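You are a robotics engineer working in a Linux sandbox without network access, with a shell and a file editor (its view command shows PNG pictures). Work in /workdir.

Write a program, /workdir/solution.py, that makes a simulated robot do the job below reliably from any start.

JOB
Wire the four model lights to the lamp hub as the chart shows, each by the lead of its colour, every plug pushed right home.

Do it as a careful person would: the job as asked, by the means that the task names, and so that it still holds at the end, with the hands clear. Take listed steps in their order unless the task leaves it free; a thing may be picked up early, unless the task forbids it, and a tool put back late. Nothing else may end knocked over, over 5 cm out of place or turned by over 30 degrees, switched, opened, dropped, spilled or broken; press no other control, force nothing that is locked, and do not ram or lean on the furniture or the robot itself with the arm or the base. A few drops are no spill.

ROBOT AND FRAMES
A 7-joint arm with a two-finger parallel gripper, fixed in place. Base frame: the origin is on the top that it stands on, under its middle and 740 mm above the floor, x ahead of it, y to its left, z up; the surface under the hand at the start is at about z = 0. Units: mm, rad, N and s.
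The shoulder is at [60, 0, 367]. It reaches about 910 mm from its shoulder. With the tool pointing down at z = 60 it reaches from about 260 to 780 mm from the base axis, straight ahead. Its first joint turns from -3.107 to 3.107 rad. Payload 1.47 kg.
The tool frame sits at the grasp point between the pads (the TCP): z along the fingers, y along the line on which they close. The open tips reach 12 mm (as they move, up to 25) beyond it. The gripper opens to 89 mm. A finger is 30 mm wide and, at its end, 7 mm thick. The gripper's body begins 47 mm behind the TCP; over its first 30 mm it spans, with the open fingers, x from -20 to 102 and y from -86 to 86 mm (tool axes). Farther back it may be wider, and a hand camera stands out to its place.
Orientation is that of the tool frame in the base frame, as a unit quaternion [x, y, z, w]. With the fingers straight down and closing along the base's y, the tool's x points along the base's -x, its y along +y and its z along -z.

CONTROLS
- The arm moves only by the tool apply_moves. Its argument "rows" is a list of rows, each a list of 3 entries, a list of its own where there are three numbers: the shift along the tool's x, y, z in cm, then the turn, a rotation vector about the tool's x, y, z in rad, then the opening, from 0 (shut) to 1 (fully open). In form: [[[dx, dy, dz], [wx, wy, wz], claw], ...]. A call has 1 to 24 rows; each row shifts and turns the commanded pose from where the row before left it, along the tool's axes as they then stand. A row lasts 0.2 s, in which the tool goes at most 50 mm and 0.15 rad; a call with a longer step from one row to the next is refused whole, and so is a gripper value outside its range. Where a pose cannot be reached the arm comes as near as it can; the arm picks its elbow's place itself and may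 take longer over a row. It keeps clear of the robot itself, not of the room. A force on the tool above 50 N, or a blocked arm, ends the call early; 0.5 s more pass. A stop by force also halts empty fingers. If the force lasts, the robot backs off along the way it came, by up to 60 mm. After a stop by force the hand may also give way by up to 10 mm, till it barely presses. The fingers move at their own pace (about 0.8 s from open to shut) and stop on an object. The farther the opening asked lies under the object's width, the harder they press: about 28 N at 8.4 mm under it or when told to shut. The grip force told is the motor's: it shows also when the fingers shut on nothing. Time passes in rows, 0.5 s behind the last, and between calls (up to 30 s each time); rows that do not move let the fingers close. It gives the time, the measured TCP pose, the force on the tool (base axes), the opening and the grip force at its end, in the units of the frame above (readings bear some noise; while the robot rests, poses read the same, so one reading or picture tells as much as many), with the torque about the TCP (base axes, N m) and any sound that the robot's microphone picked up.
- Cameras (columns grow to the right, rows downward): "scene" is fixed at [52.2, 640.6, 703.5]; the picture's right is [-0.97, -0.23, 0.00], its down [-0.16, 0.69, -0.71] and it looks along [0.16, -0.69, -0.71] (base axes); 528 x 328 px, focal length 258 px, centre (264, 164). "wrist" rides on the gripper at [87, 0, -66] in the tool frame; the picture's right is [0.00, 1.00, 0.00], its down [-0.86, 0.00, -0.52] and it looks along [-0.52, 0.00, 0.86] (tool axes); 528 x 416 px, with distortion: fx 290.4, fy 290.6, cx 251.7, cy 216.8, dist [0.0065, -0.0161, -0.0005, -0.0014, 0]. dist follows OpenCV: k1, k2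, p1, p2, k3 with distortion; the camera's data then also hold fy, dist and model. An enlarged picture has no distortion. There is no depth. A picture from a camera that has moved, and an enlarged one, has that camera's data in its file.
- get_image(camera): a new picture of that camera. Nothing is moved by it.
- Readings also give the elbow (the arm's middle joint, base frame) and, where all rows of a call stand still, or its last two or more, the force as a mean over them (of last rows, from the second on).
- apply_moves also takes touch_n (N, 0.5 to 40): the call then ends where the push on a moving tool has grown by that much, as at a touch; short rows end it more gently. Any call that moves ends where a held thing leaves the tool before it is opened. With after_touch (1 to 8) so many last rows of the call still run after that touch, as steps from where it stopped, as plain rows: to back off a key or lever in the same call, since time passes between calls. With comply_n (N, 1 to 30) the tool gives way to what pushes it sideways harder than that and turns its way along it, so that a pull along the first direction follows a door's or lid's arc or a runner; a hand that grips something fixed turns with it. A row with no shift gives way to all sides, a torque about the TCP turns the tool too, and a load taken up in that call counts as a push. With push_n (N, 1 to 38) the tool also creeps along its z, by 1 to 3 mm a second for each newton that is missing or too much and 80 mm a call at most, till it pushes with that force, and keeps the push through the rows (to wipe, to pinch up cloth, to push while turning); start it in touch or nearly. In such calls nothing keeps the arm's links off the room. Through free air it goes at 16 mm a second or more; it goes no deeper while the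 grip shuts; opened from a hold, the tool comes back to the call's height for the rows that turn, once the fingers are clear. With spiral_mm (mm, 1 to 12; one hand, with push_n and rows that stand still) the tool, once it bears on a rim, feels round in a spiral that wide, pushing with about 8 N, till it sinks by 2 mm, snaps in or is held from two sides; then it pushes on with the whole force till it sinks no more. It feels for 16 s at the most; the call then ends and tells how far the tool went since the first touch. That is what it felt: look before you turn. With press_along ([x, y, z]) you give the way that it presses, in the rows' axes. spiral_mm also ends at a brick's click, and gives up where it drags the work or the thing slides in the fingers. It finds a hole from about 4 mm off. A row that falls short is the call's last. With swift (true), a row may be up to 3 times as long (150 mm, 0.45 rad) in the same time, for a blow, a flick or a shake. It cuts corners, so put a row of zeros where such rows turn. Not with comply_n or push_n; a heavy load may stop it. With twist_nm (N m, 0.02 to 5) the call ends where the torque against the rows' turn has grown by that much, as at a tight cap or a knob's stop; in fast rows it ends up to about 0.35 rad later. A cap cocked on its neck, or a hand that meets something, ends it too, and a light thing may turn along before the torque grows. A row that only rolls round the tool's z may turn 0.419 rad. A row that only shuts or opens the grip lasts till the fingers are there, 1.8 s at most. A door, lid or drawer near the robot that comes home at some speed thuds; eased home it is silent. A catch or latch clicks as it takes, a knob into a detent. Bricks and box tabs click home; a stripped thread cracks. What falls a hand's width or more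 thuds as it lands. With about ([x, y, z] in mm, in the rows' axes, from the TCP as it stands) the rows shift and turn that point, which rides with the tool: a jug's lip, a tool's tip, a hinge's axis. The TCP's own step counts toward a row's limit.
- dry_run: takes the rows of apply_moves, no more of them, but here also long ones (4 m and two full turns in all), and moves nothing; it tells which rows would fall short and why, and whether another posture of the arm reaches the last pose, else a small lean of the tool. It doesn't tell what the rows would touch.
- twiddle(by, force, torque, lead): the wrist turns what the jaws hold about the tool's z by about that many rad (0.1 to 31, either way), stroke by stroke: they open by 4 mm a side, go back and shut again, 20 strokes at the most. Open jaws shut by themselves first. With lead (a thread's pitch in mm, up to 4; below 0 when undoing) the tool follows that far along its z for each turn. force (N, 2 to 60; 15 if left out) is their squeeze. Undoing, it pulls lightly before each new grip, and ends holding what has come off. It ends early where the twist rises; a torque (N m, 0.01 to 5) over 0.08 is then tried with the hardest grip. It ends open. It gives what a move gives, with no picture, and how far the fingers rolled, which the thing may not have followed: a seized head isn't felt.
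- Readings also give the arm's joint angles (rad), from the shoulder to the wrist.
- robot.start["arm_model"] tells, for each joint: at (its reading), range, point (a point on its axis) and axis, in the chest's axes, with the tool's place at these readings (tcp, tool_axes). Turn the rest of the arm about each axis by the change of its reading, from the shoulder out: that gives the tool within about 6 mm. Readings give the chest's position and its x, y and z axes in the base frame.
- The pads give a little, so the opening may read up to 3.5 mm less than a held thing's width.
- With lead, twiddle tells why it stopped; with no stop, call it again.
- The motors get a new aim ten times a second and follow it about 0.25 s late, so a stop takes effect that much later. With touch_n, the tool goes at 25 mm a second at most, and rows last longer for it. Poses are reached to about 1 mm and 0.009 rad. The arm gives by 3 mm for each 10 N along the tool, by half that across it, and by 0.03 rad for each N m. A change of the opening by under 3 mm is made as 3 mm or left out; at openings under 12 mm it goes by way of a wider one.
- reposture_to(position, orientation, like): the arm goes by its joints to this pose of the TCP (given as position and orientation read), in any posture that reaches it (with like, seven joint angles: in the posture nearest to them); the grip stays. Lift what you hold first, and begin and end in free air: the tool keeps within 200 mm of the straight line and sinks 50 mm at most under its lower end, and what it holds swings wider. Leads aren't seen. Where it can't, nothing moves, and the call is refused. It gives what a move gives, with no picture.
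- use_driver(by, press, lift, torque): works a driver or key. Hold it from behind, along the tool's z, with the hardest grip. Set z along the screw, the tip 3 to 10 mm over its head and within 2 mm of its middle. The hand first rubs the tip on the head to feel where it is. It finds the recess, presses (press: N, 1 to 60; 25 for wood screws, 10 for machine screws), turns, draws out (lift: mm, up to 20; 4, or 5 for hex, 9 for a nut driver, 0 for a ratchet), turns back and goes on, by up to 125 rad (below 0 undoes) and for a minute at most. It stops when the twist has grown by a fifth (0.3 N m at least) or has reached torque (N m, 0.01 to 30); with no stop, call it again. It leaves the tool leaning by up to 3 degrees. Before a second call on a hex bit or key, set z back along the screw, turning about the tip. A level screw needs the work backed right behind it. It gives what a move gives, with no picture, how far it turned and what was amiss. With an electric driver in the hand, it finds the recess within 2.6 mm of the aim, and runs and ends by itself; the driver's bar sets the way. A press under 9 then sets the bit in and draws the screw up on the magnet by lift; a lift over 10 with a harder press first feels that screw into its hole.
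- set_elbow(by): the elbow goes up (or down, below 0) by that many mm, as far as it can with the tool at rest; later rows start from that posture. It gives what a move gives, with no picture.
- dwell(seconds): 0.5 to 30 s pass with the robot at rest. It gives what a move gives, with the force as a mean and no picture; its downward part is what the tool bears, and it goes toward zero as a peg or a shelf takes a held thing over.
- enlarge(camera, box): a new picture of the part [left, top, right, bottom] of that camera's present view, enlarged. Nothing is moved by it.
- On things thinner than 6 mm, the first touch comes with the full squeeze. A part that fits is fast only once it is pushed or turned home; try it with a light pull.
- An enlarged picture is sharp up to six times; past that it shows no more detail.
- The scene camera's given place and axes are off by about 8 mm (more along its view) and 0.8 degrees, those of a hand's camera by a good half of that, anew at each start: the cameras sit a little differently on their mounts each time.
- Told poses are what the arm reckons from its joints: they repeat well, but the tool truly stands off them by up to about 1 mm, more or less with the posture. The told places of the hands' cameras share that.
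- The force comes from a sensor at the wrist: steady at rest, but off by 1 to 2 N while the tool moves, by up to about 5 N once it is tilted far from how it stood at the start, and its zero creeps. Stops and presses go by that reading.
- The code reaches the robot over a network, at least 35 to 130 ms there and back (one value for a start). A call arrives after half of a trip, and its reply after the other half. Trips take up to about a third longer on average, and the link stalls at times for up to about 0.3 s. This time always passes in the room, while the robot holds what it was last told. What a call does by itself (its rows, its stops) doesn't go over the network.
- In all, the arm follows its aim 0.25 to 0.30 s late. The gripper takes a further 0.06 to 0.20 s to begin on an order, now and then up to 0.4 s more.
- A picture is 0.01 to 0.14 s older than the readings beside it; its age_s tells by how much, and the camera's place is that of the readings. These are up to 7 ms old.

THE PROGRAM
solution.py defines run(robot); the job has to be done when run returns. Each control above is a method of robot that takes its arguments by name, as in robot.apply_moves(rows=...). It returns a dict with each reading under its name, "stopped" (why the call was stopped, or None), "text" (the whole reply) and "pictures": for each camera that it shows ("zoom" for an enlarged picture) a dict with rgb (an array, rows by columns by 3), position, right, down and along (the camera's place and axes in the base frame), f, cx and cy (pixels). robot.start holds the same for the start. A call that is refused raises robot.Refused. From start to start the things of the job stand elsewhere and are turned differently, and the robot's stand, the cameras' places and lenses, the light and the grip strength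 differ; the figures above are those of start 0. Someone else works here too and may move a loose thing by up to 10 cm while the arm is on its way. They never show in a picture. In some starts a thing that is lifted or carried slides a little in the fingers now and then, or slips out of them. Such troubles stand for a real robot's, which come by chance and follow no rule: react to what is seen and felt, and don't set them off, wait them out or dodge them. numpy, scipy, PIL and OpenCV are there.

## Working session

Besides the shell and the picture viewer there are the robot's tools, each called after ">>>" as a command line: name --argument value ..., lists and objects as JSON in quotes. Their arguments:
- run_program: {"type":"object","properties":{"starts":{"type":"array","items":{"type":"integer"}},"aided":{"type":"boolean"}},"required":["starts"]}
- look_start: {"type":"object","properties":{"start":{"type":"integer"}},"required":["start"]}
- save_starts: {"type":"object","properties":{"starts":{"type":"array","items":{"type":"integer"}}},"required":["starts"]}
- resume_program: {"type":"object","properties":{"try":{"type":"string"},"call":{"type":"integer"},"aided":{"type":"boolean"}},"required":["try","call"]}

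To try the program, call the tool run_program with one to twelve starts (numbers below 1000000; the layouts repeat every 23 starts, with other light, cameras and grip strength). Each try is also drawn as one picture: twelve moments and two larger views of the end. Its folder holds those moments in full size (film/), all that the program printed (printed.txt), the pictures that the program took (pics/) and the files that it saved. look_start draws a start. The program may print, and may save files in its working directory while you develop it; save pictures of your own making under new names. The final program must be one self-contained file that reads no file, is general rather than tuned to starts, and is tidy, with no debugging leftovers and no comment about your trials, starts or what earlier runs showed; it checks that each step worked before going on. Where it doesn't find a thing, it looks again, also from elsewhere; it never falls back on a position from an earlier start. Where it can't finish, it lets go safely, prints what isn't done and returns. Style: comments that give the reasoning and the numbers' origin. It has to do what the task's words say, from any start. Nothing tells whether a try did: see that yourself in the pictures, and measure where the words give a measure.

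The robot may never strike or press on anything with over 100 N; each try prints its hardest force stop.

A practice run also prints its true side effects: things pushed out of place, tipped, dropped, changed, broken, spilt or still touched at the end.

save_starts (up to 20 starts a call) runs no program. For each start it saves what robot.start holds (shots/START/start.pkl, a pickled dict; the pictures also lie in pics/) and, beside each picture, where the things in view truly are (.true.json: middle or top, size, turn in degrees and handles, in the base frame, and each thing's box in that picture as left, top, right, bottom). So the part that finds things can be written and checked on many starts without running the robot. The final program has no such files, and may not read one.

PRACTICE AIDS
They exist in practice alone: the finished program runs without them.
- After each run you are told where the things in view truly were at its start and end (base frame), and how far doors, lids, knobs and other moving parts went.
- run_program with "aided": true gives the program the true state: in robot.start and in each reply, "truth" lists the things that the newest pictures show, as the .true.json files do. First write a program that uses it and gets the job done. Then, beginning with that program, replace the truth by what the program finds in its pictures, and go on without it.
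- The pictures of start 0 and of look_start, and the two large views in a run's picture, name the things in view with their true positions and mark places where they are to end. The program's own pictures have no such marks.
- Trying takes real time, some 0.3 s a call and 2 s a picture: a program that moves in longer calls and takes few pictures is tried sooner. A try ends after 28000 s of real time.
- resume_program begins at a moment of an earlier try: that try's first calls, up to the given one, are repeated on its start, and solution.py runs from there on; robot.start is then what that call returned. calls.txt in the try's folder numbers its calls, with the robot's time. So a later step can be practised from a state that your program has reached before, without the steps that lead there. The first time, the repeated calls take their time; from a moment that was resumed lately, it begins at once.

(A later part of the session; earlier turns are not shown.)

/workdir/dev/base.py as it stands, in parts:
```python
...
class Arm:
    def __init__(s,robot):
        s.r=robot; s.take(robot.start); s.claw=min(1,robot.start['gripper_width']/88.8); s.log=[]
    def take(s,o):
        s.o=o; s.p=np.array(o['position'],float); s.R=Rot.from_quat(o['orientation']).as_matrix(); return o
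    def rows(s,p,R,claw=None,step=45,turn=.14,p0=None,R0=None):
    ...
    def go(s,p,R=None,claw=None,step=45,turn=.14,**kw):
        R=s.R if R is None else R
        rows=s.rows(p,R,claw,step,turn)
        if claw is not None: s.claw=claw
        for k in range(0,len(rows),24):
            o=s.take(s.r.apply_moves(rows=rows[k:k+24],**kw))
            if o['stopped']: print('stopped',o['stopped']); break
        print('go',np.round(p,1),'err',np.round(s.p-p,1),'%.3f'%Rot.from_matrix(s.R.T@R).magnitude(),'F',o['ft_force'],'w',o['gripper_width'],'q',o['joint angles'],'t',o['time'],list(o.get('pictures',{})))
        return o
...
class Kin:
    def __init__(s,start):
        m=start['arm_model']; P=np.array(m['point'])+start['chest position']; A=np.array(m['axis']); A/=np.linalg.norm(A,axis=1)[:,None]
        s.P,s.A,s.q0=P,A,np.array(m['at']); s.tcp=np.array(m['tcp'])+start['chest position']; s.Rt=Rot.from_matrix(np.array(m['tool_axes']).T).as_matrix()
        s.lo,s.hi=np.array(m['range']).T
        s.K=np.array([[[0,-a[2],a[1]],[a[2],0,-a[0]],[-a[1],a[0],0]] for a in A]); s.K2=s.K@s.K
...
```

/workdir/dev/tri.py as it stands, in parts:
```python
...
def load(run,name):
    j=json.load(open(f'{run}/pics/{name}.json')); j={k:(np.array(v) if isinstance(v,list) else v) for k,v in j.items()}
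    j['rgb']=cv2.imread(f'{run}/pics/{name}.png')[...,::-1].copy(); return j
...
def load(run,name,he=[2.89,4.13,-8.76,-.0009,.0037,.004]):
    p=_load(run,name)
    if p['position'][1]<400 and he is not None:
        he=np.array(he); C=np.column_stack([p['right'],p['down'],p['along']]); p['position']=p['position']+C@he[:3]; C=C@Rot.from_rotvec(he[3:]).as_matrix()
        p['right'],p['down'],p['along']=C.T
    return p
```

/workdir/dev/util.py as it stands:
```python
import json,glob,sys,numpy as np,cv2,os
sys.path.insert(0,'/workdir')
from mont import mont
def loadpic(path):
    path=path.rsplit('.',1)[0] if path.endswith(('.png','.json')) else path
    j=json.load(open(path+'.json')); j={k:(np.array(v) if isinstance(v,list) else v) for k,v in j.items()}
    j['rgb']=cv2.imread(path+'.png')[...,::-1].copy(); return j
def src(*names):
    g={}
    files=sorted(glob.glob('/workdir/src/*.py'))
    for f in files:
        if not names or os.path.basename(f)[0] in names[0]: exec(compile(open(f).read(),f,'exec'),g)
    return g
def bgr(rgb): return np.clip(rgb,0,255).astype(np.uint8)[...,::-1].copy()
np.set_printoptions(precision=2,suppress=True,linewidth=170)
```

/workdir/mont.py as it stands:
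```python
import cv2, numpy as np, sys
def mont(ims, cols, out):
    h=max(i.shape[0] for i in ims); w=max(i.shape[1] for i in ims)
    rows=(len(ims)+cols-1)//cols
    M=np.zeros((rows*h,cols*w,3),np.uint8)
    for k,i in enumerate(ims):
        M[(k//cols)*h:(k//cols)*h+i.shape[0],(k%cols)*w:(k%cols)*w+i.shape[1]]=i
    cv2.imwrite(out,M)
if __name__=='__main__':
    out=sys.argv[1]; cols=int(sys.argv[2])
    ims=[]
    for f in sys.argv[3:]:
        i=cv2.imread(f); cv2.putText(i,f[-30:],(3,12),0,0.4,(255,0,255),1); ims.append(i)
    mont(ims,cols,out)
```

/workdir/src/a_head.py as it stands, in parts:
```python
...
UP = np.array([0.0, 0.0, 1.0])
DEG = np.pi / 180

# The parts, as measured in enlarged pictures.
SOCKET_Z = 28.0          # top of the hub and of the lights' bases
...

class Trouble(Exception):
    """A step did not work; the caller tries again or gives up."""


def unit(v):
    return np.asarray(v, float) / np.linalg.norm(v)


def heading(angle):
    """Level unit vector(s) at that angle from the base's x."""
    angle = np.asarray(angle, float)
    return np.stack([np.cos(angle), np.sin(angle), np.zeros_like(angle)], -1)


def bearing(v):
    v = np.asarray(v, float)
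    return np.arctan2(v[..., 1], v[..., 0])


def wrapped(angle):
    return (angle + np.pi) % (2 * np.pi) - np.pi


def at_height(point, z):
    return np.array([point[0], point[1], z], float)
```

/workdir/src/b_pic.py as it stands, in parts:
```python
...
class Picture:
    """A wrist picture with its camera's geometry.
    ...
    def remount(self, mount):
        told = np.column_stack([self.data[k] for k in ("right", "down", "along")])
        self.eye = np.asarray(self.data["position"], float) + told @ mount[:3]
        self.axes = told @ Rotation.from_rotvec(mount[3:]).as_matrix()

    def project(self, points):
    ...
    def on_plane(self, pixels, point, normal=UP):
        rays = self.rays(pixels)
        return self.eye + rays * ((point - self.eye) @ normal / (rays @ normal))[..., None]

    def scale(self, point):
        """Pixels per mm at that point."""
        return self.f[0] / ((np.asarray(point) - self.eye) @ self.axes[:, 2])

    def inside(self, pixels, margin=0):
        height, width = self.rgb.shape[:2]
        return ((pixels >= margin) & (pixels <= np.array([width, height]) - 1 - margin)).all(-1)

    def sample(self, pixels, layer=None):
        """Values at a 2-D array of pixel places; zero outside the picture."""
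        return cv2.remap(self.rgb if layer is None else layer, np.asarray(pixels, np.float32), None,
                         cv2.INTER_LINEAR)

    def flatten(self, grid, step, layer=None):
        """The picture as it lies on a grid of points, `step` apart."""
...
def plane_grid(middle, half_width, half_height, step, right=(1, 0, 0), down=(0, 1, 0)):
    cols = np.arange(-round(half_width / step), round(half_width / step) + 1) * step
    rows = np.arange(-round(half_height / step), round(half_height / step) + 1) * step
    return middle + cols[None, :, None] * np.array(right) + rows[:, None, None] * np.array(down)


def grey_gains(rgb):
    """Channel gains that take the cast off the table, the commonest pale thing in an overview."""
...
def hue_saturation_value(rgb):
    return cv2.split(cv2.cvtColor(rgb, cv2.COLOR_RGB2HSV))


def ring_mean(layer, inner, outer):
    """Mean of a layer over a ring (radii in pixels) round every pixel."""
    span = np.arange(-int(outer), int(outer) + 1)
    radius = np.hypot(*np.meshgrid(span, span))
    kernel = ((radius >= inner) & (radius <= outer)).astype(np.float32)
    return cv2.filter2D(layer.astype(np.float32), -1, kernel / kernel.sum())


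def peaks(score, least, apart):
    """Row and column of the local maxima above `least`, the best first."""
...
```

View /workdir/v/a.png

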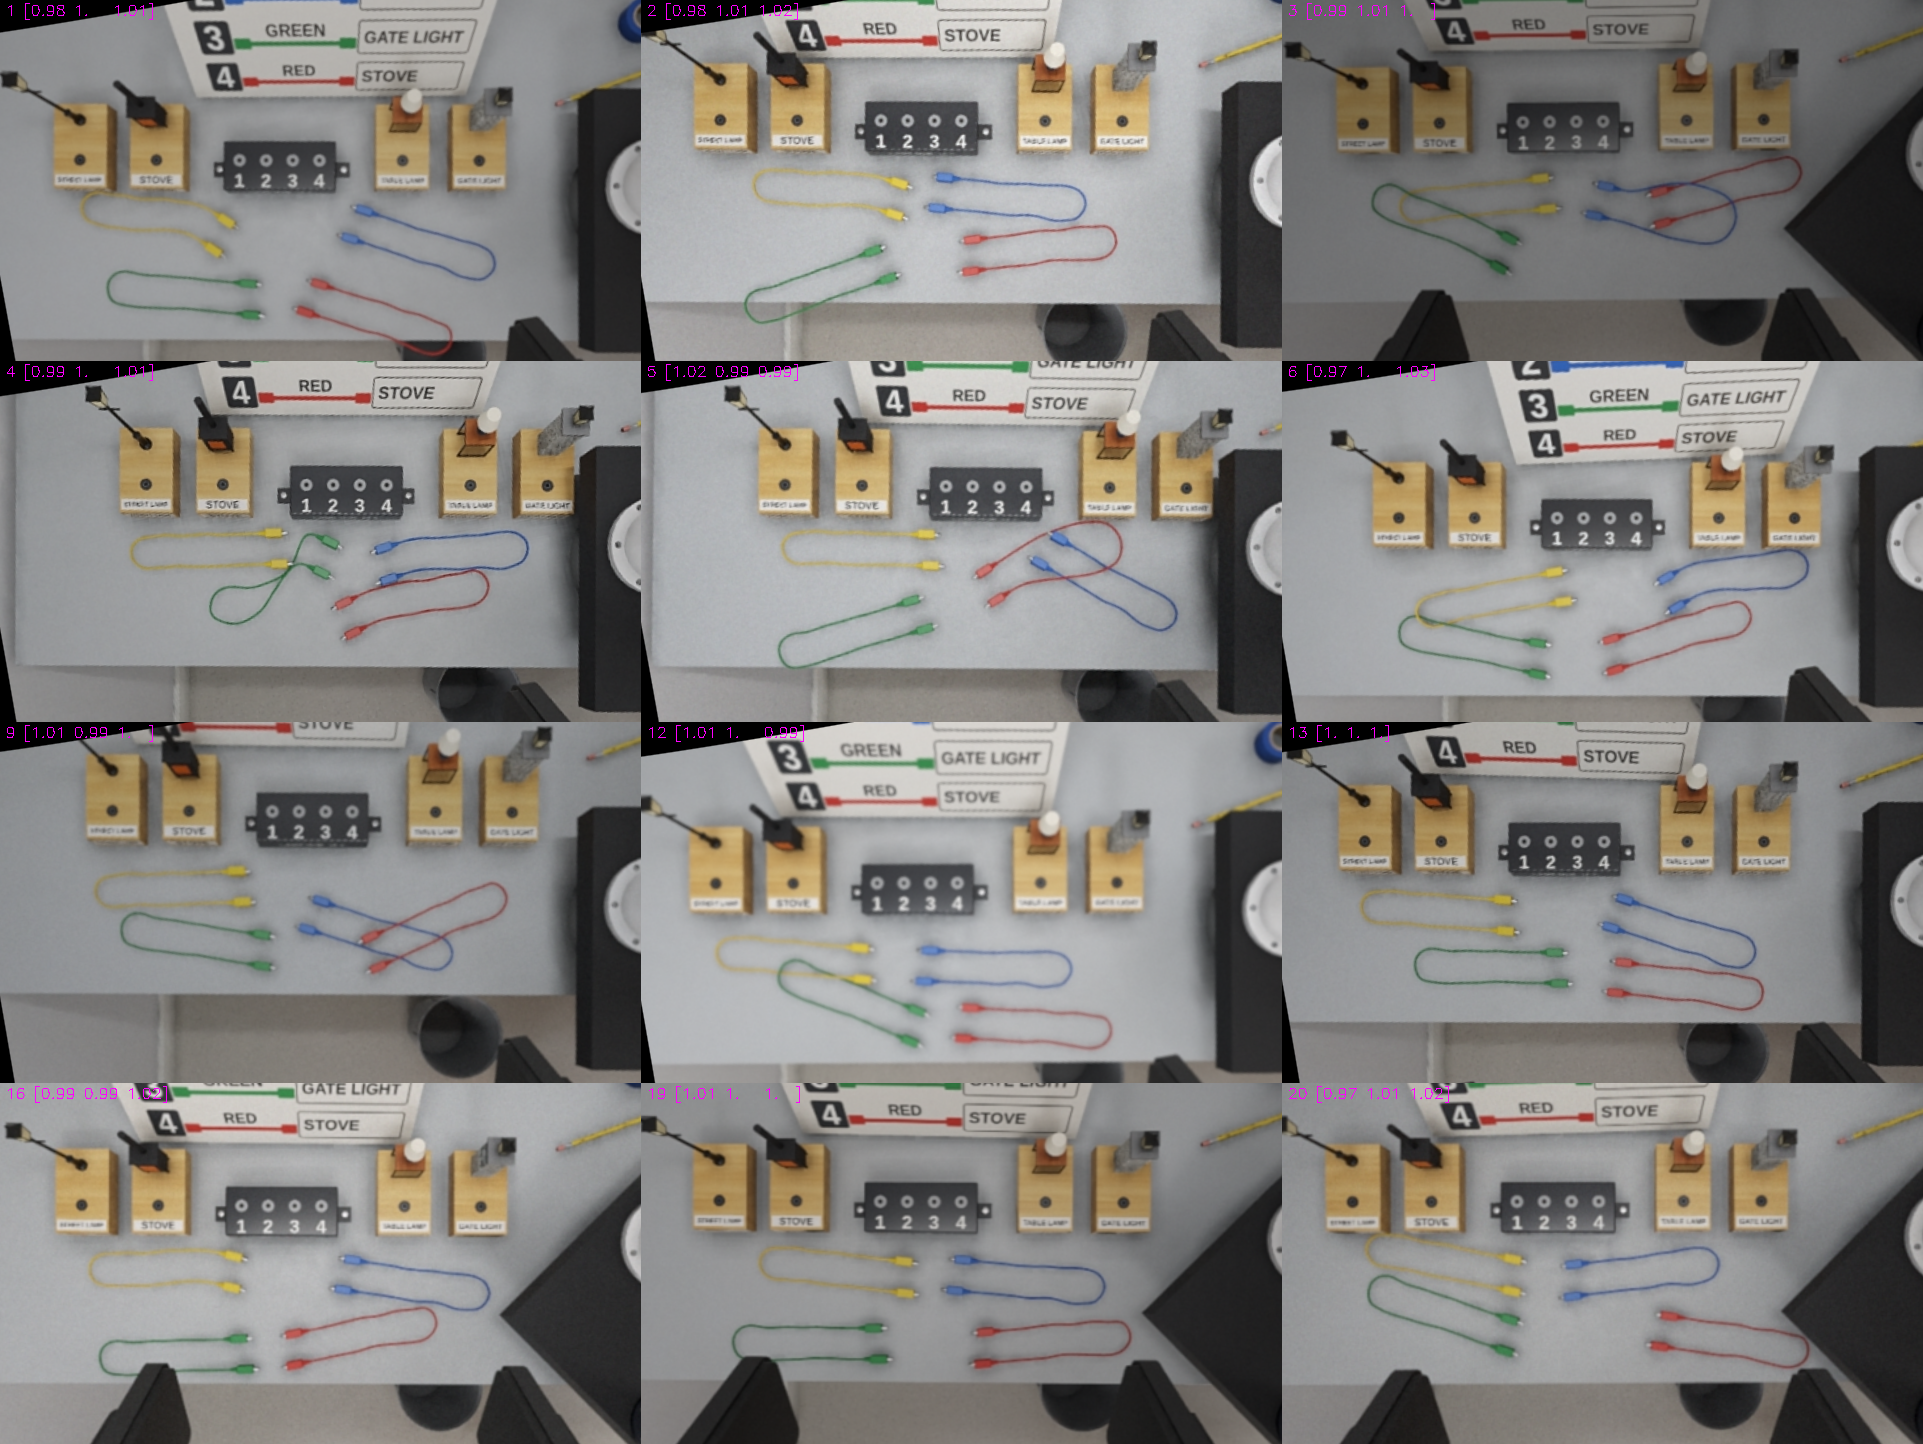

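```bash
cd /workdir; cat > src/c_arm.py <<'E'
# --------------------------------------------------------------------------
# The arm.  A pose is (x, y, z, yaw, lean): the fingers always close along a
# level line, the camera side faces `yaw`, and `lean` tips the fingers that way.
# --------------------------------------------------------------------------

def tool_axes(pose):
    pose = np.asarray(pose, float)
    ahead, cos, sin = heading(pose[..., 3]), np.cos(pose[..., 4:]), np.sin(pose[..., 4:])
    x, z = ahead * cos + UP * sin, ahead * sin - UP * cos
    return np.stack([x, np.cross(z, x), z], -1)


def pose_with(in_tool, place, yaw, lean):
    """The pose(s) that bring a point of the hand to `place`."""
    place = np.asarray(place, float)
    shape = np.broadcast_shapes(place.shape[:-1], np.shape(yaw), np.shape(lean))
    pose = np.zeros(shape + (5,))
    pose[..., 3], pose[..., 4] = yaw, lean
    pose[..., :3] = place - (tool_axes(pose) @ np.asarray(in_tool, float)[..., None])[..., 0]
    return pose


def shifted(pose, by):
    return pose + np.concatenate([by, np.zeros(np.shape(by)[:-1] + (2,))], -1)


def in_steps(start, waypoints, mm, rad):
    """Poses along straight pieces, at most that far apart (also for a batch of paths)."""
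    for end in waypoints:
        change = end - start
        count = max(np.linalg.norm(change[..., :3], axis=-1).max() / mm,
                    np.linalg.norm(change[..., 3:], axis=-1).max() / rad, 1)
        for part in np.linspace(0, 1, int(np.ceil(count)) + 1)[1:]:
            yield start + part * change
        start = end


class Chain:
    """The arm's kinematics, for many postures at once."""

    def __init__(self, start):
        model, chest = start["arm_model"], np.array(start["chest position"], float)
        self.points = np.array(model["point"]) + chest
        self.axes = np.array([unit(axis) for axis in model["axis"]])
        self.cross = np.cross(np.eye(3), self.axes[:, None])
        self.zero = np.array(model["at"], float)
        self.tcp = np.array(model["tcp"]) + chest
        self.tool = Rotation.from_matrix(np.array(model["tool_axes"]).T).as_matrix()
        self.low, self.high = np.array(model["range"], float).T

    def forward(self, q):
        """TCP, tool axes, and a point and direction of each joint's axis."""
        turn, shift = np.broadcast_to(np.eye(3), (len(q), 3, 3)), np.zeros((len(q), 3))
        points, axes = np.empty((2, len(q), 7, 3))
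        for j, angle in enumerate((q - self.zero).T[..., None, None]):
            points[:, j], axes[:, j] = turn @ self.points[j] + shift, turn @ self.axes[j]
            cross = self.cross[j]
            turn = turn @ (np.eye(3) + np.sin(angle) * cross + (1 - np.cos(angle)) * (cross @ cross))
            shift = points[:, j] - turn @ self.points[j]
        return turn @ self.tcp + shift, turn @ self.tool, points, axes

    def toward(self, q, pose, third=None):
        """The least change of the joints toward a pose, as the robot's controller takes it,
        and the miss before it.  `third` asks for an angle of joint 3, which swings the elbow."""
        tcp, tool, points, axes = self.forward(q)
        turn = Rotation.from_matrix(tool_axes(pose) @ tool.transpose(0, 2, 1)).as_rotvec()
        miss = np.hstack([(pose[..., :3] - tcp) / LEVER, turn])
        jacobian = np.concatenate([np.cross(axes, tcp[:, None] - points) / LEVER, axes], -1)
        if third is not None:
            miss = np.column_stack([miss, third - q[:, 2]])
            jacobian = np.concatenate([jacobian, np.broadcast_to(np.eye(7)[:, 2:3], (len(q), 7, 1))], -1)
        normal = jacobian.transpose(0, 2, 1) @ jacobian + 2e-4 * np.eye(miss.shape[1])
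        change = (jacobian @ np.linalg.solve(normal, miss[..., None]))[..., 0]
        change *= 0.4 / np.maximum(np.abs(change).max(1, keepdims=True), 0.4)
        return change, LEVER * np.linalg.norm(miss[:, :6], axis=1)

    def margin(self, q):
        return np.minimum(q - self.low, self.high - q).min(-1)

    def postures(self, pose, thirds=(0, -0.4, 0.4, -0.8, 0.8)):
        """Elbow-up postures that reach a pose, the least swung first."""
        thirds = np.array(thirds, float)
        azimuth = bearing(pose[:3] - self.points[0])
        q = np.tile([azimuth, 0, 0, 1.5, 0, 1.5, wrapped(azimuth - pose[3])], (len(thirds), 1))
        for _ in range(40):
            change, miss = self.toward(q, pose, thirds)
            q = q + change
        q[:, 6] = wrapped(q[:, 6])
        return q[(miss < 0.5) & (self.margin(q) > 0.05)]


class Arm:
    """Moves and pictures."""

    def __init__(self, robot):
        self.robot = robot
        self.chain = Chain(robot.start)
        self.mount, self.gains = np.zeros(6), np.ones(3)
        self.yaw, self.opening = 0.0, FULL_OPENING
        self.note(robot.start)
        self.lens = dict(robot.start["pictures"]["wrist"])
        self.camera_place = self.axes.T @ (np.array(self.lens["position"]) - self.tcp)
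        self.camera_axes = {k: self.axes.T @ np.array(self.lens[k]) for k in ("right", "down", "along")}

    def note(self, reply):
        self.reply = reply
        self.tcp = np.array(reply["position"], float)
        self.axes = Rotation.from_quat(reply["orientation"]).as_matrix()
        self.force = np.array(reply["ft_force"], float)
        self.width = reply["gripper_width"]
        self.joints = np.array(reply["joint angles"], float)
        self.yaw += wrapped(bearing(self.axes[:, 1]) + np.pi / 2 - self.yaw)
        lean = np.arctan2(self.axes[:, 2] @ heading(self.yaw), -self.axes[2, 2])
        self.pose = np.array([*self.tcp, self.yaw, lean])
        return reply

    def row(self, shift=(0, 0, 0), turn=(0, 0, 0)):
        return [[float(v) / 10 for v in shift], [float(v) for v in turn], self.opening / FULL_OPENING]

    def move(self, *waypoints, step=40.0, **options):
        """Go through the waypoints; False if something stopped the arm."""
        waypoints = np.array(waypoints, float)
        waypoints[:, 3] -= 2 * np.pi * np.round((waypoints[0, 3] - self.yaw) / (2 * np.pi))
        poses = list(in_steps(self.pose, waypoints, step, min(0.13, step / 200)))
        poses.append(poses[-1])      # a row at rest lets the arm settle
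        for first in range(0, len(poses), 24):
            rows, tcp, axes = [], self.tcp, self.axes
            for pose in poses[first:first + 24]:
                turn = Rotation.from_matrix(axes.T @ tool_axes(pose)).as_rotvec()
                rows.append(self.row(axes.T @ (pose[:3] - tcp), turn))
                tcp, axes = pose[:3], tool_axes(pose)
            self.yaw = pose[3]
            if self.note(self.robot.apply_moves(rows=rows, **options))["stopped"]:
                return False
            if np.linalg.norm(self.tcp - tcp) > 8 or np.abs(self.axes - axes).max() > 0.06:
                raise Trouble("the arm fell short of a pose")
        return True

    def go(self, *waypoints, **options):
        """A move that should meet nothing."""
        if not self.move(*waypoints, **options):
            raise Trouble(f"a move was {self.reply['stopped']}")

    def grip(self, opening):
        self.opening = float(opening)
        self.note(self.robot.apply_moves(rows=[self.row()]))

    def rest(self, seconds=0.5):
        self.note(self.robot.dwell(seconds=seconds))

    def fly(self, pose, posture=None):
        """Take the empty hand to a high pose, by the joints."""
        if posture is None:
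            postures = self.chain.postures(pose)
            if not len(postures):
                raise Trouble("a pose is out of reach")
            posture = postures[0]
        if self.tcp[2] < HIGH - 5:
            self.go(shifted(self.pose, (HIGH - self.tcp[2]) * UP))
        try:
            self.note(self.robot.reposture_to(
                position=pose[:3].tolist(), like=posture.tolist(),
                orientation=Rotation.from_matrix(tool_axes(pose)).as_quat().tolist()))
        except self.robot.Refused as refusal:
            raise Trouble(f"a change of posture was refused: {refusal}")
        self.rest()

    def viewpoint(self, target, distance, yaw, lean):
        """The pose from which the camera sees `target` in the middle of its picture."""
        return pose_with(self.camera_place + distance * self.camera_axes["along"], target, yaw, lean)

    def outlook(self):
        """The camera's present geometry, without taking a picture."""
        told = {k: self.axes @ axis for k, axis in self.camera_axes.items()}
        return Picture({**self.lens, **told, "position": self.tcp + self.axes @ self.camera_place}, self.mount)

    def look(self, points=None, border=0.0):
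        """A wrist picture; with `points`, one enlarged to show them and `border` mm round them."""
        if points is None:
            data = self.robot.get_image(camera="wrist")["pictures"]["wrist"]
        else:
            view, points = self.outlook(), np.reshape(points, (-1, 3))
            pixels, size = view.project(points), np.array(view.rgb.shape[1::-1])
            need = np.ptp(pixels, axis=0) + 2 * border * view.scale(points).max()
            box = size * np.clip((need / size).max(), 1 / 6, 1)
            corner = np.clip((pixels.min(0) + pixels.max(0) - box) / 2, 0, size - box)
            box = [int(v) for v in (*corner, *(corner + box))]
            data = self.robot.enlarge(camera="wrist", box=box)["pictures"]["zoom"]
        return Picture(data, self.mount, self.gains)


E
python3 - <<'E'
s=open('/workdir/src/a_head.py').read()
s=s.replace('''

class Trouble''','''
# The robot.
FULL_OPENING = 88.8
CAMERA_TILT = 31 * DEG   # the lean at which the wrist camera looks straight down
LEVER = 300.0            # mm that weigh as much as one rad in the kinematics
HIGH = 360.0             # a change of posture may sink 50 mm and must still clear the 265 mm chart


class Trouble''',1)
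open('/workdir/src/a_head.py','w').write(s)
E
cat > dev/t6.py <<'E'
from util import *
import pickle,time
globals().update(src('abc'))
class R: start=pickle.load(open('shots/0/start.pkl','rb'))
a=Arm(R); print(a.pose,a.camera_place,a.camera_axes)
print(np.abs(tool_axes(a.pose)-a.axes).max())
print(a.chain.forward(a.joints[None])[0],a.tcp)
print(a.chain.forward(np.zeros((1,7)))[2:])
for pose in ([450,0,360,0,0],[450,0,360,1.5,0],[450,0,360,3.1,0],[500,100,500,-1.4,.54]):
    t=time.time(); print(a.chain.postures(np.array(pose,float)),time.time()-t)
print(R.start['pictures']['wrist'].keys())
E
python3 dev/t6.py
```

```text
[ 448.1  -115.9   319.2    -3.14    0.  ] [ 86.33   0.07 -65.83] {'right': array([0., 1., 0.]), 'down': array([-0.86,  0.  , -0.52]), 'along': array([-0.52, -0.  ,  0.86])}
1.999996000008e-06
[[ 447.7  -116.27  319.69]] [ 448.1 -115.9  319.2]
(array([[[  60.  ,    0.2 ,  367.  ],
        [  60.  ,    0.2 ,  367.  ],
        [  60.04,    0.23,  660.02],
        [ 112.48,    0.25,  660.06],
        [  34.98,    0.24, 1002.59],
        [  34.98,    0.24, 1002.59],
        [ -41.06,    0.28, 1099.55]]]), array([[[ 0.,  0.,  1.],
        [-0.,  1.,  0.],
        [-0.,  0.,  1.],
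        [-0.,  1., -0.],
        [-0., -0.,  1.],
        [-0.,  1., -0.],
        [-0., -0.,  1.]]]))
[[-0.   -0.29  0.    2.24  0.    1.19 -0.  ]
 [ 0.45 -0.31 -0.4   2.24 -0.13  1.2   0.11]
 [-0.45 -0.31  0.4   2.24  0.13  1.2  -0.11]
 [ 0.92 -0.43 -0.8   2.23 -0.32  1.24  0.28]
 [-0.93 -0.43  0.8   2.23  0.32  1.24 -0.28]] 0.03613591194152832
[[-0.   -0.29 -0.    2.24  0.    1.19 -1.5 ]
 [ 0.45 -0.31 -0.4   2.24 -0.13  1.2  -1.39]
 [-0.45 -0.31  0.4   2.24  0.13  1.2  -1.61]
 [ 0.92 -0.43 -0.8   2.23 -0.32  1.24 -1.22]
 [-0.93 -0.43  0.8   2.23  0.32  1.24 -1.78]] 0.027698993682861328
[[ 0.45 -0.31 -0.4   2.24 -0.13  1.2  -2.99]
 [ 0.92 -0.43 -0.8   2.23 -0.32  1.24 -2.82]
 [-0.93 -0.43  0.8   2.23  0.32  1.24  2.9 ]] 0.03140902519226074
[[ 0.5   0.01  0.    1.6  -0.51  1.71  1.88]
 [ 0.9   0.01 -0.4   1.6  -0.51  1.7   1.88]
 [ 0.11  0.01  0.4   1.6  -0.52  1.71  1.88]
 [ 1.3   0.01 -0.8   1.6  -0.51  1.7   1.87]
 [-0.29  0.01  0.8   1.6  -0.52  1.71  1.88]] 0.04801678657531738
dict_keys(['position', 'right', 'down', 'along', 'f', 'cx', 'cy', 'fy', 'dist', 'model', 'age_s', 'rgb'])
```

```bash
cd /workdir; cat > src/d_sockets.py <<'E'
# --------------------------------------------------------------------------
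# The sockets, and the camera's mounting
# --------------------------------------------------------------------------

def socket_score(flat, step, on_hub):
    """How much each place of a flattened picture looks like the middle of a socket:
    a pale ring on the black hub, or a dark disc on a light's wood."""
    span = np.arange(-round(13 / step), round(13 / step) + 1) * step
    radius = np.hypot(*np.meshgrid(span, span))
    pattern = (radius < SOCKET_RADIUS) & (radius > 3.2) if on_hub else radius > SOCKET_RADIUS
    pattern = cv2.GaussianBlur(pattern.astype(np.float32), (0, 0), 1 / step)
    red = cv2.copyMakeBorder(flat[..., 0], *[len(span) // 2] * 4, cv2.BORDER_REPLICATE)
    return cv2.matchTemplate(red, pattern, cv2.TM_CCOEFF_NORMED)


def whole_view(picture, height, step):
    """A picture taken straight down, flattened on a level plane: grid and colours."""
    reach = (picture.eye[2] - height) * np.array(picture.rgb.shape[1::-1]) / 2 / picture.f
    middle = picture.on_plane(np.array(picture.rgb.shape[1::-1]) / 2, height * UP)
    right = heading(bearing(picture.axes[:, 0]))
    grid = plane_grid(middle, *reach, step, right, np.cross(right, UP))
    return grid, picture.flatten(grid, step)


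def find_hub(picture):
    """The ports from left to right as seen from the front, and the way to the front."""
    step = 1.5
    grid, flat = whole_view(picture, SOCKET_Z, step)
    score = socket_score(flat, step, True)
    _, saturation, value = hue_saturation_value(flat)
    black = (ring_mean(value, 12 / step, 17 / step) < 0.75 * np.median(value)) & (saturation < 0.4)
    score = cv2.dilate(score * black, np.ones((3, 3), np.uint8))
    best, ports = 0.45, None
    for ends in itertools.combinations(peaks(cv2.blur(score, (3, 3)), 0.4, 6)[:60], 2):
        if abs(np.linalg.norm(np.subtract(*ends)) * step - 3 * PORT_PITCH) < 8:
            cells = tuple(np.round(np.linspace(*ends, 4)).astype(int).T)
            if score[cells].min() > best:
                best, ports = score[cells].min(), grid[cells]
    if ports is None:
        return None
    # The white numbers are printed in front of the ports.
    front = np.cross(unit(ports[-1] - ports[0]), UP)
    strips = [picture.sample(picture.project(ports[:, None] + side * np.arange(14, 26)[:, None] * front)).mean()
              for side in (1, -1)]
    return (ports, front) if strips[0] > strips[1] else (ports[::-1], -front)


def find_lights(picture, front):
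    """Sockets that lie in wood and have a white label in front."""
    step = 1.5
    grid, flat = whole_view(picture, SOCKET_Z, step)
    hue, saturation, value = hue_saturation_value(flat)
    wood = (hue > 20) & (hue < 50) & (saturation > 0.25)
    score = socket_score(flat, step, False) * (ring_mean(wood, 13 / step, 18 / step) > 0.6)
    sockets = []
    for cell in peaks(score, 0.6, 10):
        label = plane_grid(grid[cell] + LABEL_AHEAD * front, 25, 5, 2.5, np.cross(UP, front), front)
        _, paleness, brightness = hue_saturation_value(picture.sample(picture.project(label)))
        if np.median(paleness) < 0.25 and brightness.max() > 1.5 * value[cell]:
            sockets.append(grid[cell])
    return sockets


def socket_pixel(picture, socket, on_hub, reach):
    """Where a picture shows a socket's middle, sought within `reach` mm; None if it is hidden."""
    if not picture.inside(picture.project(socket), 14 * picture.scale(socket)):
        return None
    step = 0.5
    grid = plane_grid(socket, reach + 13, reach + 13, step)
    score = socket_score(picture.flatten(grid, step), step, on_hub)
    score[np.linalg.norm(grid - socket, axis=-1) > reach] = 0
    if score.max() < 0.55:
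        return None
    middle = grid[np.unravel_index(score.argmax(), score.shape)]
    # Fit a circle to the rim; a cord or a shadow may spoil part of it.
    spokes, radii = heading(np.arange(72) * 5 * DEG), SOCKET_RADIUS + np.arange(-2.5, 2.5, 0.1)
    red = picture.sample(picture.project(middle + spokes[:, None] * radii[:, None]))[..., 0]
    slope = np.gradient(cv2.GaussianBlur(red, (0, 0), 2, sigmaY=0.01), axis=1) * (-1 if on_hub else 1)
    weight = np.clip(slope - 0.6 * slope.max(1, keepdims=True), 0, None) + 1e-9
    rim = weight @ radii / weight.sum(1)
    fit = least_squares(lambda x: rim - x[2] - spokes[:, :2] @ x[:2], [0, 0, SOCKET_RADIUS],
                        loss="cauchy", f_scale=0.2)
    if np.mean(np.abs(fit.fun) < 0.5) < 0.6:
        return None
    return picture.project(middle + [*fit.x[:2], 0])


def calibrate(pictures, sockets, mount):
    """Fit the camera's mounting and the sockets' places (hub first) to all the views."""
    for reach in (17, 17, 5):      # under half the pitch, so that no port is taken for its neighbour
        sightings = [(picture, n, socket_pixel(picture, socket, n < 4, reach))
                     for picture in pictures for n, socket in enumerate(sockets)]
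        sightings = [s for s in sightings if s[2] is not None]

        def unpack(x):
            for picture in pictures:
                picture.remount(x[:6])
            return np.column_stack([x[7:].reshape(-1, 2), np.full(len(sockets), x[6])])

        def misses(x):
            places = unpack(x)
            seen = [(picture.project(places[n]) - pixel) / picture.scale(places[n])
                    for picture, n, pixel in sightings]
            return np.concatenate([*seen, x[:3] / 50, x[3:6] * 10, (places - sockets).ravel() / 200])

        fit = least_squares(misses, np.r_[mount, sockets[0, 2], sockets[:, :2].ravel()],
                            loss="soft_l1", f_scale=0.4, x_scale="jac")
        mount, sockets = fit.x[:6], unpack(fit.x)
    counts = np.bincount([n for _, n, _ in sightings], minlength=len(sockets))
    if counts.min() < 1 or counts[:4].min() < 3 or np.median(np.abs(fit.fun[:2 * len(sightings)])) > 0.8:
        raise Trouble("the views of the sockets do not agree")
    return mount, sockets


E
cat > dev/t7.py <<'E'
from util import *
import time
globals().update(src('abcd'))
for s in (1,2,3,4,5,6,9,12,13,16,19,20):
  for f in sorted(glob.glob(f'runs/011_start{s}/pics/*_wrist.png'))[1:3]:
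    d=loadpic(f); g=grey_gains(d['rgb']); p=Picture(d,gains=g); t=time.time()
    h=find_hub(p)
    if h is None: print(s,'no hub'); continue
    L=find_lights(p,h[1]); c=h[0].mean(0); u=np.cross(h[1],UP)
    print(s,c[:2].round(),np.degrees(bearing(h[1])).round(),np.round((h[0]-c)@u),[(round((l-c)@u),round((l-c)@h[1])) for l in L],'%.2f'%(time.time()-t))
E
python3 dev/t7.py
```

```text
1 [562. -50.] 90.0 [ 60.  21. -21. -60.] [(-300, -1), (-185, -1), (300, 1), (184, 1)] 0.17
1 no hub
2 [ 561. -110.] 90.0 [ 60.  20. -20. -60.] [(301, 0), (-187, 0), (-302, 0), (186, 1)] 0.14
2 no hub
3 [466. 318.] 135.0 [ 60.  20. -20. -60.] [(-299, -1), (185, 0), (-185, 0)] 0.14
3 [472. 319.] 135.0 [ 60.  20. -20. -60.] [(-186, 0), (300, 1), (-302, -1), (185, 0)] 0.14
4 [ 462. -105.] 90.0 [ 60.  20. -20. -60.] [(300, -2), (-187, 0), (185, -1), (-303, 1)] 0.13
4 no hub
5 [ 463. -102.] 89.0 [ 60.  21. -21. -60.] [(302, 0), (-185, -1), (-300, -1), (187, 0)] 0.14
5 no hub
6 [509. -55.] 90.0 [ 59.  20. -20. -59.] [(297, 1), (-297, -1), (183, 1), (-183, -1)] 0.14
6 no hub
9 [ 512. -156.] 90.0 [ 60.  20. -20. -60.] [(-185, -1), (299, 0), (185, -1), (-301, -1)] 0.14
9 no hub
12 [566. -49.] 90.0 [ 60.  20. -20. -60.] [(302, 0), (187, 0), (-185, -1), (-299, -1)] 0.14
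12 no hub
13 [ 557. -111.] 90.0 [ 60.  21. -21. -60.] [(-299, 2), (299, -3), (185, -2), (-185, 1)] 0.15
13 no hub
16 [471. 319.] 135.0 [ 59.  19. -19. -59.] [(-184, -1), (184, 1), (-299, -2)] 0.14
16 [470. 319.] 135.0 [ 60.  20. -19. -60.] [(300, 0), (-184, 0), (184, 0), (-298, 2)] 0.15
19 [474. 318.] 135.0 [ 61.  21. -21. -61.] [(186, 0), (-304, 1), (-186, 0), (301, -1)] 0.14
19 [476. 318.] 135.0 [ 61.  20. -20. -61.] [(-188, 0), (302, -1), (187, -1), (-305, 0)] 0.15
20 [475. 320.] 135.0 [ 61.  21. -21. -61.] [(-188, -1), (188, 1), (-304, -2)] 0.14
20 [481. 321.] 135.0 [ 62.  21. -21. -62.] [(307, 2), (-306, -2), (-189, -2), (189, 0)] 0.19
```

```bash
cd /workdir; cat > dev/t6.py <<'E'
from util import *
import pickle,time
globals().update(src('abc'))
class R: start=pickle.load(open('shots/0/start.pkl','rb'))
a=Arm(R)
for yaw,lean in [(0,31),(0,0),(0,-15),(0,-25),(180,60),(180,75),(180,31),(-90,10),(-90,31),(-90,55),(50,20),(-135,50),(-45,5),(135,45)]:
  out=[]
  for hub,f in (((460,-155),90),((565,-50),90),((560,-155),90),((472,319),135)):
    y=(f+yaw)*DEG; l=lean*DEG; T=np.array([*hub,28.])
    p0=a.viewpoint(T,0,y,l); p1=a.viewpoint(T,1,y,l); d=(HIGH-p0[2])/(p1[2]-p0[2]); p=a.viewpoint(T,d,y,l)
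    q=a.chain.postures(p); out.append(str(q[0].round(1)) if len(q) else None)
  print(yaw,lean,round(d),out)
E
python3 dev/t6.py
```

```text
0 31 433 ['[-0.7  0.1 -0.   1.8  0.4  1.6 -2.3]', '[-0.4  0.3  0.   1.7  0.5  1.5 -2.1]', '[-0.6  0.4 -0.   1.4  0.4  1.6 -2.2]', '[ 0.4  0.3 -0.   1.6  0.5  1.5 -2.1]']
0 0 465 ['[-0.  -0.3 -0.   2.2  0.   1.2 -1.6]', '[ 0.2  0.1  0.   1.8  0.   1.2 -1.4]', '[-0.   0.1 -0.   1.8  0.   1.2 -1.6]', '[ 1.   0.2  0.   1.7  0.   1.2 -1.4]']
0 -15 539 ['[ 0.4 -0.1  0.   2.  -0.2  1.3 -1. ]', '[ 0.5  0.4 -0.   1.4 -0.2  1.5 -1. ]', '[ 0.4  0.2 -0.   1.7 -0.3  1.3 -1.1]', '[ 1.3  0.4  0.   1.4 -0.2  1.5 -1. ]']
0 -25 638 ['[ 0.7  0.3  0.   1.6 -0.3  1.6 -0.8]', None, '[ 0.6  0.6 -0.   1.2 -0.3  1.7 -0.9]', None]
180 60 502 ['[ 0.6  0.2 -0.   2.  -0.8  1.7  2.4]', '[ 0.7  0.7 -0.   1.2 -0.8  1.9  2.2]', '[ 0.5  0.4 -0.   1.6 -0.9  1.7  2.2]', '[ 1.4  0.7  0.   1.2 -0.8  1.9  2.2]']
180 75 600 ['[ 0.9  0.7 -0.   1.4 -0.8  2.2  2.4]', None, '[ 0.8  1.   0.   0.9 -1.   2.2  2.2]', None]
180 31 433 ['[-0.  -0.2 -0.   2.3 -0.6  1.2  1.8]', '[ 0.2  0.2  0.   1.8 -0.5  1.3  2. ]', '[-0.   0.1 -0.   1.9 -0.6  1.2  1.8]', '[ 1.   0.2 -0.   1.8 -0.6  1.3  1.9]']
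-90 10 442 ['[-0.3 -0.   0.   2.   0.1  1.  -0.4]', '[-0.1  0.3 -0.   1.7  0.   1.  -0.1]', '[-0.3  0.3  0.   1.6  0.1  1.1 -0.3]', '[ 0.7  0.3  0.   1.6  0.   1.1 -0.1]']
-90 31 433 ['[-0.5 -0.6 -0.   2.7  0.4  0.6 -0.8]', '[-0.1 -0.3  0.   2.5  0.1  0.4 -0.2]', '[-0.4 -0.3 -0.   2.4  0.4  0.5 -0.7]', '[ 0.6 -0.3 -0.   2.5  0.2  0.4 -0.3]']
-90 55 482 ['[-1.4 -1.3  0.   3.1  1.   1.4 -1.6]', None, '[-0.7 -1.  -0.   3.   1.1  0.6 -1.5]', '[ 0.3 -1.2  0.4  3.1  1.3  0.5 -1.1]']
50 20 432 ['[-0.4  0.  -0.   1.9  0.1  1.6 -2.9]', '[-0.2  0.3 -0.   1.6  0.2  1.6 -2.6]', '[-0.3  0.4  0.   1.4  0.1  1.7 -2.8]', '[ 0.6  0.3  0.   1.5  0.2  1.6 -2.6]']
-135 50 465 ['[ 0.3 -1.1  0.   3.  -0.9  1.1  1.5]', '[ 0.5 -0.4 -0.   2.6 -1.   1.   1.9]', '[ 0.1 -0.6  0.   2.7 -1.1  0.8  1.7]', '[ 1.2 -0.4 -0.   2.6 -1.1  1.   1.9]']
-45 5 451 ['[-0.2  0.   0.   2.   0.1  1.1 -1. ]', '[ 0.   0.3 -0.   1.5  0.1  1.2 -0.8]', '[-0.1  0.3 -0.   1.5  0.1  1.2 -1. ]', '[ 0.8  0.4 -0.   1.5  0.1  1.2 -0.8]']
135 45 453 ['[ 0.1  0.6 -0.   1.3 -0.5  1.9  2.4]', None, None, None]
```

```bash
cd /workdir; cat > dev/e2.py <<'E'
import pickle
def high_view(arm, target, yaw, lean):
    near, far = (arm.viewpoint(target, d, yaw, lean) for d in (0, 1))
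    return arm.viewpoint(target, (HIGH - near[2]) / (far[2] - near[2]), yaw, lean)
def run(robot):
    arm=Arm(robot)
    for azimuth in (20,):
        arm.fly(arm.viewpoint(500*heading(azimuth*DEG),600,(azimuth+90)*DEG,CAMERA_TILT))
        arm.gains=grey_gains(arm.look().rgb)
        ports,front=find_hub(arm.look())
    hub=ports.mean(0); f=bearing(front)
    arm.fly(high_view(arm,hub+40*front,f,CAMERA_TILT))
    pics=[arm.look()]
    ports,front=find_hub(pics[0]); lights=find_lights(pics[0],front)
    sockets=np.array([*ports,*lights])
    for l in lights: pics.append(arm.look(l+10*front,45))
    pics.append(arm.look(ports+10*front,25))
    for yaw,lean in ((0,0),(50,20),(0,-15),(-90,5),(180,31),(180,55)):
        pose=high_view(arm,hub,f+yaw*DEG,lean*DEG)
        if len(arm.chain.postures(pose)):
            arm.fly(pose); pics.append(arm.look())
    arm.mount,sockets=calibrate(pics,sockets,arm.mount)
    print(arm.mount[:3].round(1),np.degrees(arm.mount[3:]).round(2),sockets[0].round(1),len(sockets),len(pics))
    hub=sockets[:4].mean(0)
    arm.fly(arm.viewpoint(at_height(hub-170*front,220),430,f,-14*DEG))
    arm.look(); arm.look([at_height(hub-160*front,130)+s*np.cross(front,UP) for s in (-300,300)])
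    arm.fly(high_view(arm,hub+110*front,f,CAMERA_TILT))
    arm.look()
    arm.look([at_height(hub+150*front,0)+s*np.cross(front,UP) for s in (-230,230)])
    pickle.dump((arm.mount,arm.gains,sockets,front),open('cal.pkl','wb'))
E
cat src/[abcd]_*.py dev/e2.py > solution.py
```

```text
(no output)
```

>>> run_program --starts '[0,3,4,7,8,10]'

```text
start 0: the program ran to its end; ended at 47 s after 39 calls; force stops 0; side effects: none; picture: runs/012_start0/film.png
truly, at the start (base frame, mm): blue lead middle [315.0, -18.0, 2.0]; blue plug middle [449.0, -30.0, 7.0], turned 145.0 degrees; blue plug middle [429.0, -74.0, 7.0], turned 67.0 degrees; red lead middle [255.0, 64.0, 2.0]; red plug middle [387.0, 89.0, 7.0], turned 8.0 degrees; red plug middle [380.0, 41.0, 7.0], turned -99.0 degrees; yellow lead middle [683.0, -18.0, 3.0]; yellow plug middle [550.0, -43.0, 7.0], turned -162.0 degrees; yellow plug middle [575.0, -85.0, 7.0], turned 48.0 degrees; green lead middle [592.0, 18.0, 3.0]; green plug middle [474.0, 83.0, 7.0], turned -115.0 degrees; green plug middle [466.0, 36.0, 7.0], turned -71.0 degrees; wiring chart middle [401.0, -367.0, 133.0], turned -180.0 degrees
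truly, at the end (base frame, mm): blue lead middle [315.0, -18.0, 2.0]; blue plug middle [449.0, -30.0, 7.0], turned 145.0 degrees; blue plug middle [429.0, -74.0, 7.0], turned 67.0 degrees; red lead middle [255.0, 64.0, 2.0]; red plug middle [387.0, 89.0, 7.0], turned 8.0 degrees; red plug middle [380.0, 41.0, 7.0], turned -99.0 degrees; yellow lead middle [683.0, -18.0, 3.0]; yellow plug middle [550.0, -43.0, 7.0], turned -162.0 degrees; yellow plug middle [575.0, -85.0, 7.0], turned 48.0 degrees; green lead middle [592.0, 18.0, 3.0]; green plug middle [474.0, 83.0, 7.0], turned -115.0 degrees; green plug middle [466.0, 36.0, 7.0], turned -71.0 degrees; wiring chart middle [401.0, -367.0, 133.0], turned -180.0 degrees
[ 2.3  4.2 -7.8] [-0.1   0.24  0.1 ] [ 520.  -155.2   28.5] 8 12

start 3: the program ran to its end; ended at 42 s after 39 calls; force stops 0; side effects: none; picture: runs/012_start3/film.png
truly, at the start (base frame, mm): blue lead middle [246.0, 294.0, 4.0]; blue plug middle [338.0, 390.0, 7.0], turned 27.0 degrees; blue plug middle [357.0, 345.0, 7.0], turned 68.0 degrees; red lead middle [209.0, 197.0, 2.0]; red plug middle [254.0, 324.0, 7.0], turned 68.0 degrees; red plug middle [292.0, 293.0, 7.0], turned 55.0 degrees; yellow lead middle [501.0, 519.0, 2.0]; yellow plug middle [397.0, 433.0, 7.0], turned 15.0 degrees; yellow plug middle [439.0, 408.0, 7.0], turned 76.0 degrees; green lead middle [519.0, 574.0, 4.0]; green plug middle [388.0, 552.0, 7.0], turned 148.0 degrees; green plug middle [408.0, 508.0, 7.0], turned -169.0 degrees; wiring chart middle [621.0, 171.0, 133.0], turned -135.0 degrees
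truly, at the end (base frame, mm): blue lead middle [246.0, 294.0, 4.0]; blue plug middle [338.0, 390.0, 7.0], turned 27.0 degrees; blue plug middle [357.0, 345.0, 7.0], turned 68.0 degrees; red lead middle [209.0, 197.0, 2.0]; red plug middle [254.0, 324.0, 7.0], turned 68.0 degrees; red plug middle [292.0, 293.0, 7.0], turned 55.0 degrees; yellow lead middle [501.0, 519.0, 2.0]; yellow plug middle [397.0, 433.0, 7.0], turned 15.0 degrees; yellow plug middle [439.0, 408.0, 7.0], turned 76.0 degrees; green lead middle [519.0, 574.0, 4.0]; green plug middle [388.0, 552.0, 7.0], turned 148.0 degrees; green plug middle [408.0, 508.0, 7.0], turned -169.0 degrees; wiring chart middle [621.0, 171.0, 133.0], turned -135.0 degrees
[-0.4 -0.7 -0.3] [-0.29 -0.24  0.55] [513.5 363.7  28.1] 8 12

start 4: the program crashed; ended at 8 s after 8 calls; force stops 0; side effects: none; picture: runs/012_start4/film.png
truly, at the start (base frame, mm): blue lead middle [271.0, -11.0, 2.0]; blue plug middle [393.0, 33.0, 7.0], turned 130.0 degrees; blue plug middle [401.0, -15.0, 7.0], turned -134.0 degrees; red lead middle [332.0, 58.0, 2.0]; red plug middle [448.0, 116.0, 7.0], turned 67.0 degrees; red plug middle [462.0, 70.0, 7.0], turned -86.0 degrees; yellow lead middle [697.0, -10.0, 2.0]; yellow plug middle [564.0, 10.0, 7.0], turned -71.0 degrees; yellow plug middle [573.0, -38.0, 7.0], turned 28.0 degrees; green lead middle [589.0, 43.0, 2.0]; green plug middle [498.0, 23.0, 7.0], turned 156.0 degrees; green plug middle [485.0, -24.0, 7.0], turned 89.0 degrees
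truly, at the end (base frame, mm): blue lead middle [271.0, -11.0, 2.0]; blue plug middle [393.0, 33.0, 7.0], turned 130.0 degrees; blue plug middle [401.0, -15.0, 7.0], turned -134.0 degrees; red lead middle [332.0, 58.0, 2.0]; red plug middle [448.0, 116.0, 7.0], turned 67.0 degrees; red plug middle [462.0, 70.0, 7.0], turned -86.0 degrees; yellow lead middle [697.0, -10.0, 2.0]; yellow plug middle [564.0, 10.0, 7.0], turned -71.0 degrees; yellow plug middle [573.0, -38.0, 7.0], turned 28.0 degrees; green lead middle [589.0, 43.0, 2.0]; green plug middle [498.0, 23.0, 7.0], turned 156.0 degrees; green plug middle [485.0, -24.0, 7.0], turned 89.0 degrees; wiring chart middle [460.0, -319.0, 133.0], turned 180.0 degrees
Traceback (most recent call last):
  File "solution.py", line 493, in run
    ports,front=find_hub(pics[0]); lights=find_lights(pics[0],front)
    ^^^^^^^^^^^
TypeError: cannot unpack non-iterable NoneType object

start 7: the program crashed; ended at 8 s after 8 calls; force stops 0; side effects: none; picture: runs/012_start7/film.png
truly, at the start (base frame, mm): blue lead middle [321.0, -16.0, 2.0]; blue plug middle [443.0, 29.0, 7.0], turned 134.0 degrees; blue plug middle [452.0, -19.0, 7.0], turned -129.0 degrees; red lead middle [256.0, 121.0, 2.0]; red plug middle [391.0, 125.0, 7.0], turned -1.0 degrees; red plug middle [376.0, 78.0, 7.0], turned -108.0 degrees; yellow lead middle [694.0, -9.0, 2.0]; yellow plug middle [568.0, 23.0, 7.0], turned -146.0 degrees; yellow plug middle [564.0, -26.0, 7.0], turned 9.0 degrees; green lead middle [752.0, 108.0, 2.0]; green plug middle [618.0, 90.0, 7.0], turned 118.0 degrees; green plug middle [640.0, 46.0, 7.0], turned 135.0 degrees
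truly, at the end (base frame, mm): blue lead middle [321.0, -16.0, 2.0]; blue plug middle [443.0, 29.0, 7.0], turned 134.0 degrees; blue plug middle [452.0, -19.0, 7.0], turned -129.0 degrees; red lead middle [256.0, 121.0, 2.0]; red plug middle [391.0, 125.0, 7.0], turned -1.0 degrees; red plug middle [376.0, 78.0, 7.0], turned -108.0 degrees; yellow lead middle [694.0, -9.0, 2.0]; yellow plug middle [568.0, 23.0, 7.0], turned -146.0 degrees; yellow plug middle [564.0, -26.0, 7.0], turned 9.0 degrees; green lead middle [752.0, 108.0, 2.0]; green plug middle [618.0, 90.0, 7.0], turned 118.0 degrees; green plug middle [640.0, 46.0, 7.0], turned 135.0 degrees; wiring chart middle [503.0, -307.0, 133.0], turned -179.0 degrees
Traceback (most recent call last):
  File "solution.py", line 493, in run
    ports,front=find_hub(pics[0]); lights=find_lights(pics[0],front)
    ^^^^^^^^^^^
TypeError: cannot unpack non-iterable NoneType object

start 8: the program crashed; ended at 8 s after 8 calls; force stops 0; side effects: none; picture: runs/012_start8/film.png
truly, at the start (base frame, mm): blue lead middle [274.0, 30.0, 2.0]; blue plug middle [408.0, 34.0, 7.0], turned 152.0 degrees; blue plug middle [394.0, -12.0, 7.0], turned 74.0 degrees; red lead middle [376.0, 145.0, 2.0]; red plug middle [508.0, 119.0, 7.0], turned -92.0 degrees; red plug middle [484.0, 77.0, 7.0], turned -107.0 degrees; yellow lead middle [660.0, 76.0, 4.0]; yellow plug middle [539.0, 20.0, 7.0], turned 44.0 degrees; yellow plug middle [573.0, -15.0, 7.0], turned 21.0 degrees; green plug middle [657.0, 61.0, 7.0], turned -19.0 degrees
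truly, at the end (base frame, mm): blue lead middle [274.0, 30.0, 2.0]; blue plug middle [408.0, 34.0, 7.0], turned 152.0 degrees; blue plug middle [394.0, -12.0, 7.0], turned 74.0 degrees; red lead middle [376.0, 145.0, 2.0]; red plug middle [508.0, 119.0, 7.0], turned -92.0 degrees; red plug middle [484.0, 77.0, 7.0], turned -107.0 degrees; yellow lead middle [660.0, 76.0, 4.0]; yellow plug middle [539.0, 20.0, 7.0], turned 44.0 degrees; yellow plug middle [573.0, -15.0, 7.0], turned 21.0 degrees; green lead middle [783.0, 43.0, 2.0]; green plug middle [666.0, 109.0, 7.0], turned -12.0 degrees; green plug middle [657.0, 61.0, 7.0], turned -19.0 degrees; wiring chart middle [555.0, -310.0, 133.0], turned -180.0 degrees
Traceback (most recent call last):
  File "solution.py", line 493, in run
    ports,front=find_hub(pics[0]); lights=find_lights(pics[0],front)
    ^^^^^^^^^^^
TypeError: cannot unpack non-iterable NoneType object

start 10: the program crashed; ended at 7 s after 8 calls; force stops 0; side effects: none; picture: runs/012_start10/film.png
truly, at the start (base frame, mm): blue lead middle [252.0, -16.0, 2.0]; blue plug middle [374.0, 28.0, 7.0], turned 136.0 degrees; blue plug middle [383.0, -20.0, 7.0], turned -127.0 degrees; red lead middle [276.0, 152.0, 2.0]; red plug middle [406.0, 115.0, 7.0], turned -117.0 degrees; red plug middle [378.0, 76.0, 7.0], turned -112.0 degrees; yellow lead middle [569.0, 73.0, 6.0]; yellow plug middle [443.0, 41.0, 7.0], turned -155.0 degrees; yellow plug middle [468.0, -1.0, 7.0], turned 13.0 degrees; green lead middle [635.0, 64.0, 2.0]; green plug middle [512.0, 118.0, 7.0], turned 26.0 degrees; green plug middle [508.0, 69.0, 7.0], turned 133.0 degrees
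truly, at the end (base frame, mm): blue lead middle [252.0, -16.0, 2.0]; blue plug middle [374.0, 28.0, 7.0], turned 136.0 degrees; blue plug middle [383.0, -20.0, 7.0], turned -127.0 degrees; red lead middle [276.0, 152.0, 2.0]; red plug middle [406.0, 115.0, 7.0], turned -117.0 degrees; red plug middle [378.0, 76.0, 7.0], turned -112.0 degrees; yellow lead middle [569.0, 73.0, 6.0]; yellow plug middle [443.0, 41.0, 7.0], turned -155.0 degrees; yellow plug middle [468.0, -1.0, 7.0], turned 13.0 degrees; green lead middle [635.0, 64.0, 2.0]; green plug middle [512.0, 118.0, 7.0], turned 26.0 degrees; green plug middle [508.0, 69.0, 7.0], turned 133.0 degrees; wiring chart middle [459.0, -313.0, 133.0], turned 179.0 degrees
Traceback (most recent call last):
  File "solution.py", line 493, in run
    ports,front=find_hub(pics[0]); lights=find_lights(pics[0],front)
    ^^^^^^^^^^^
TypeError: cannot unpack non-iterable NoneType object
```

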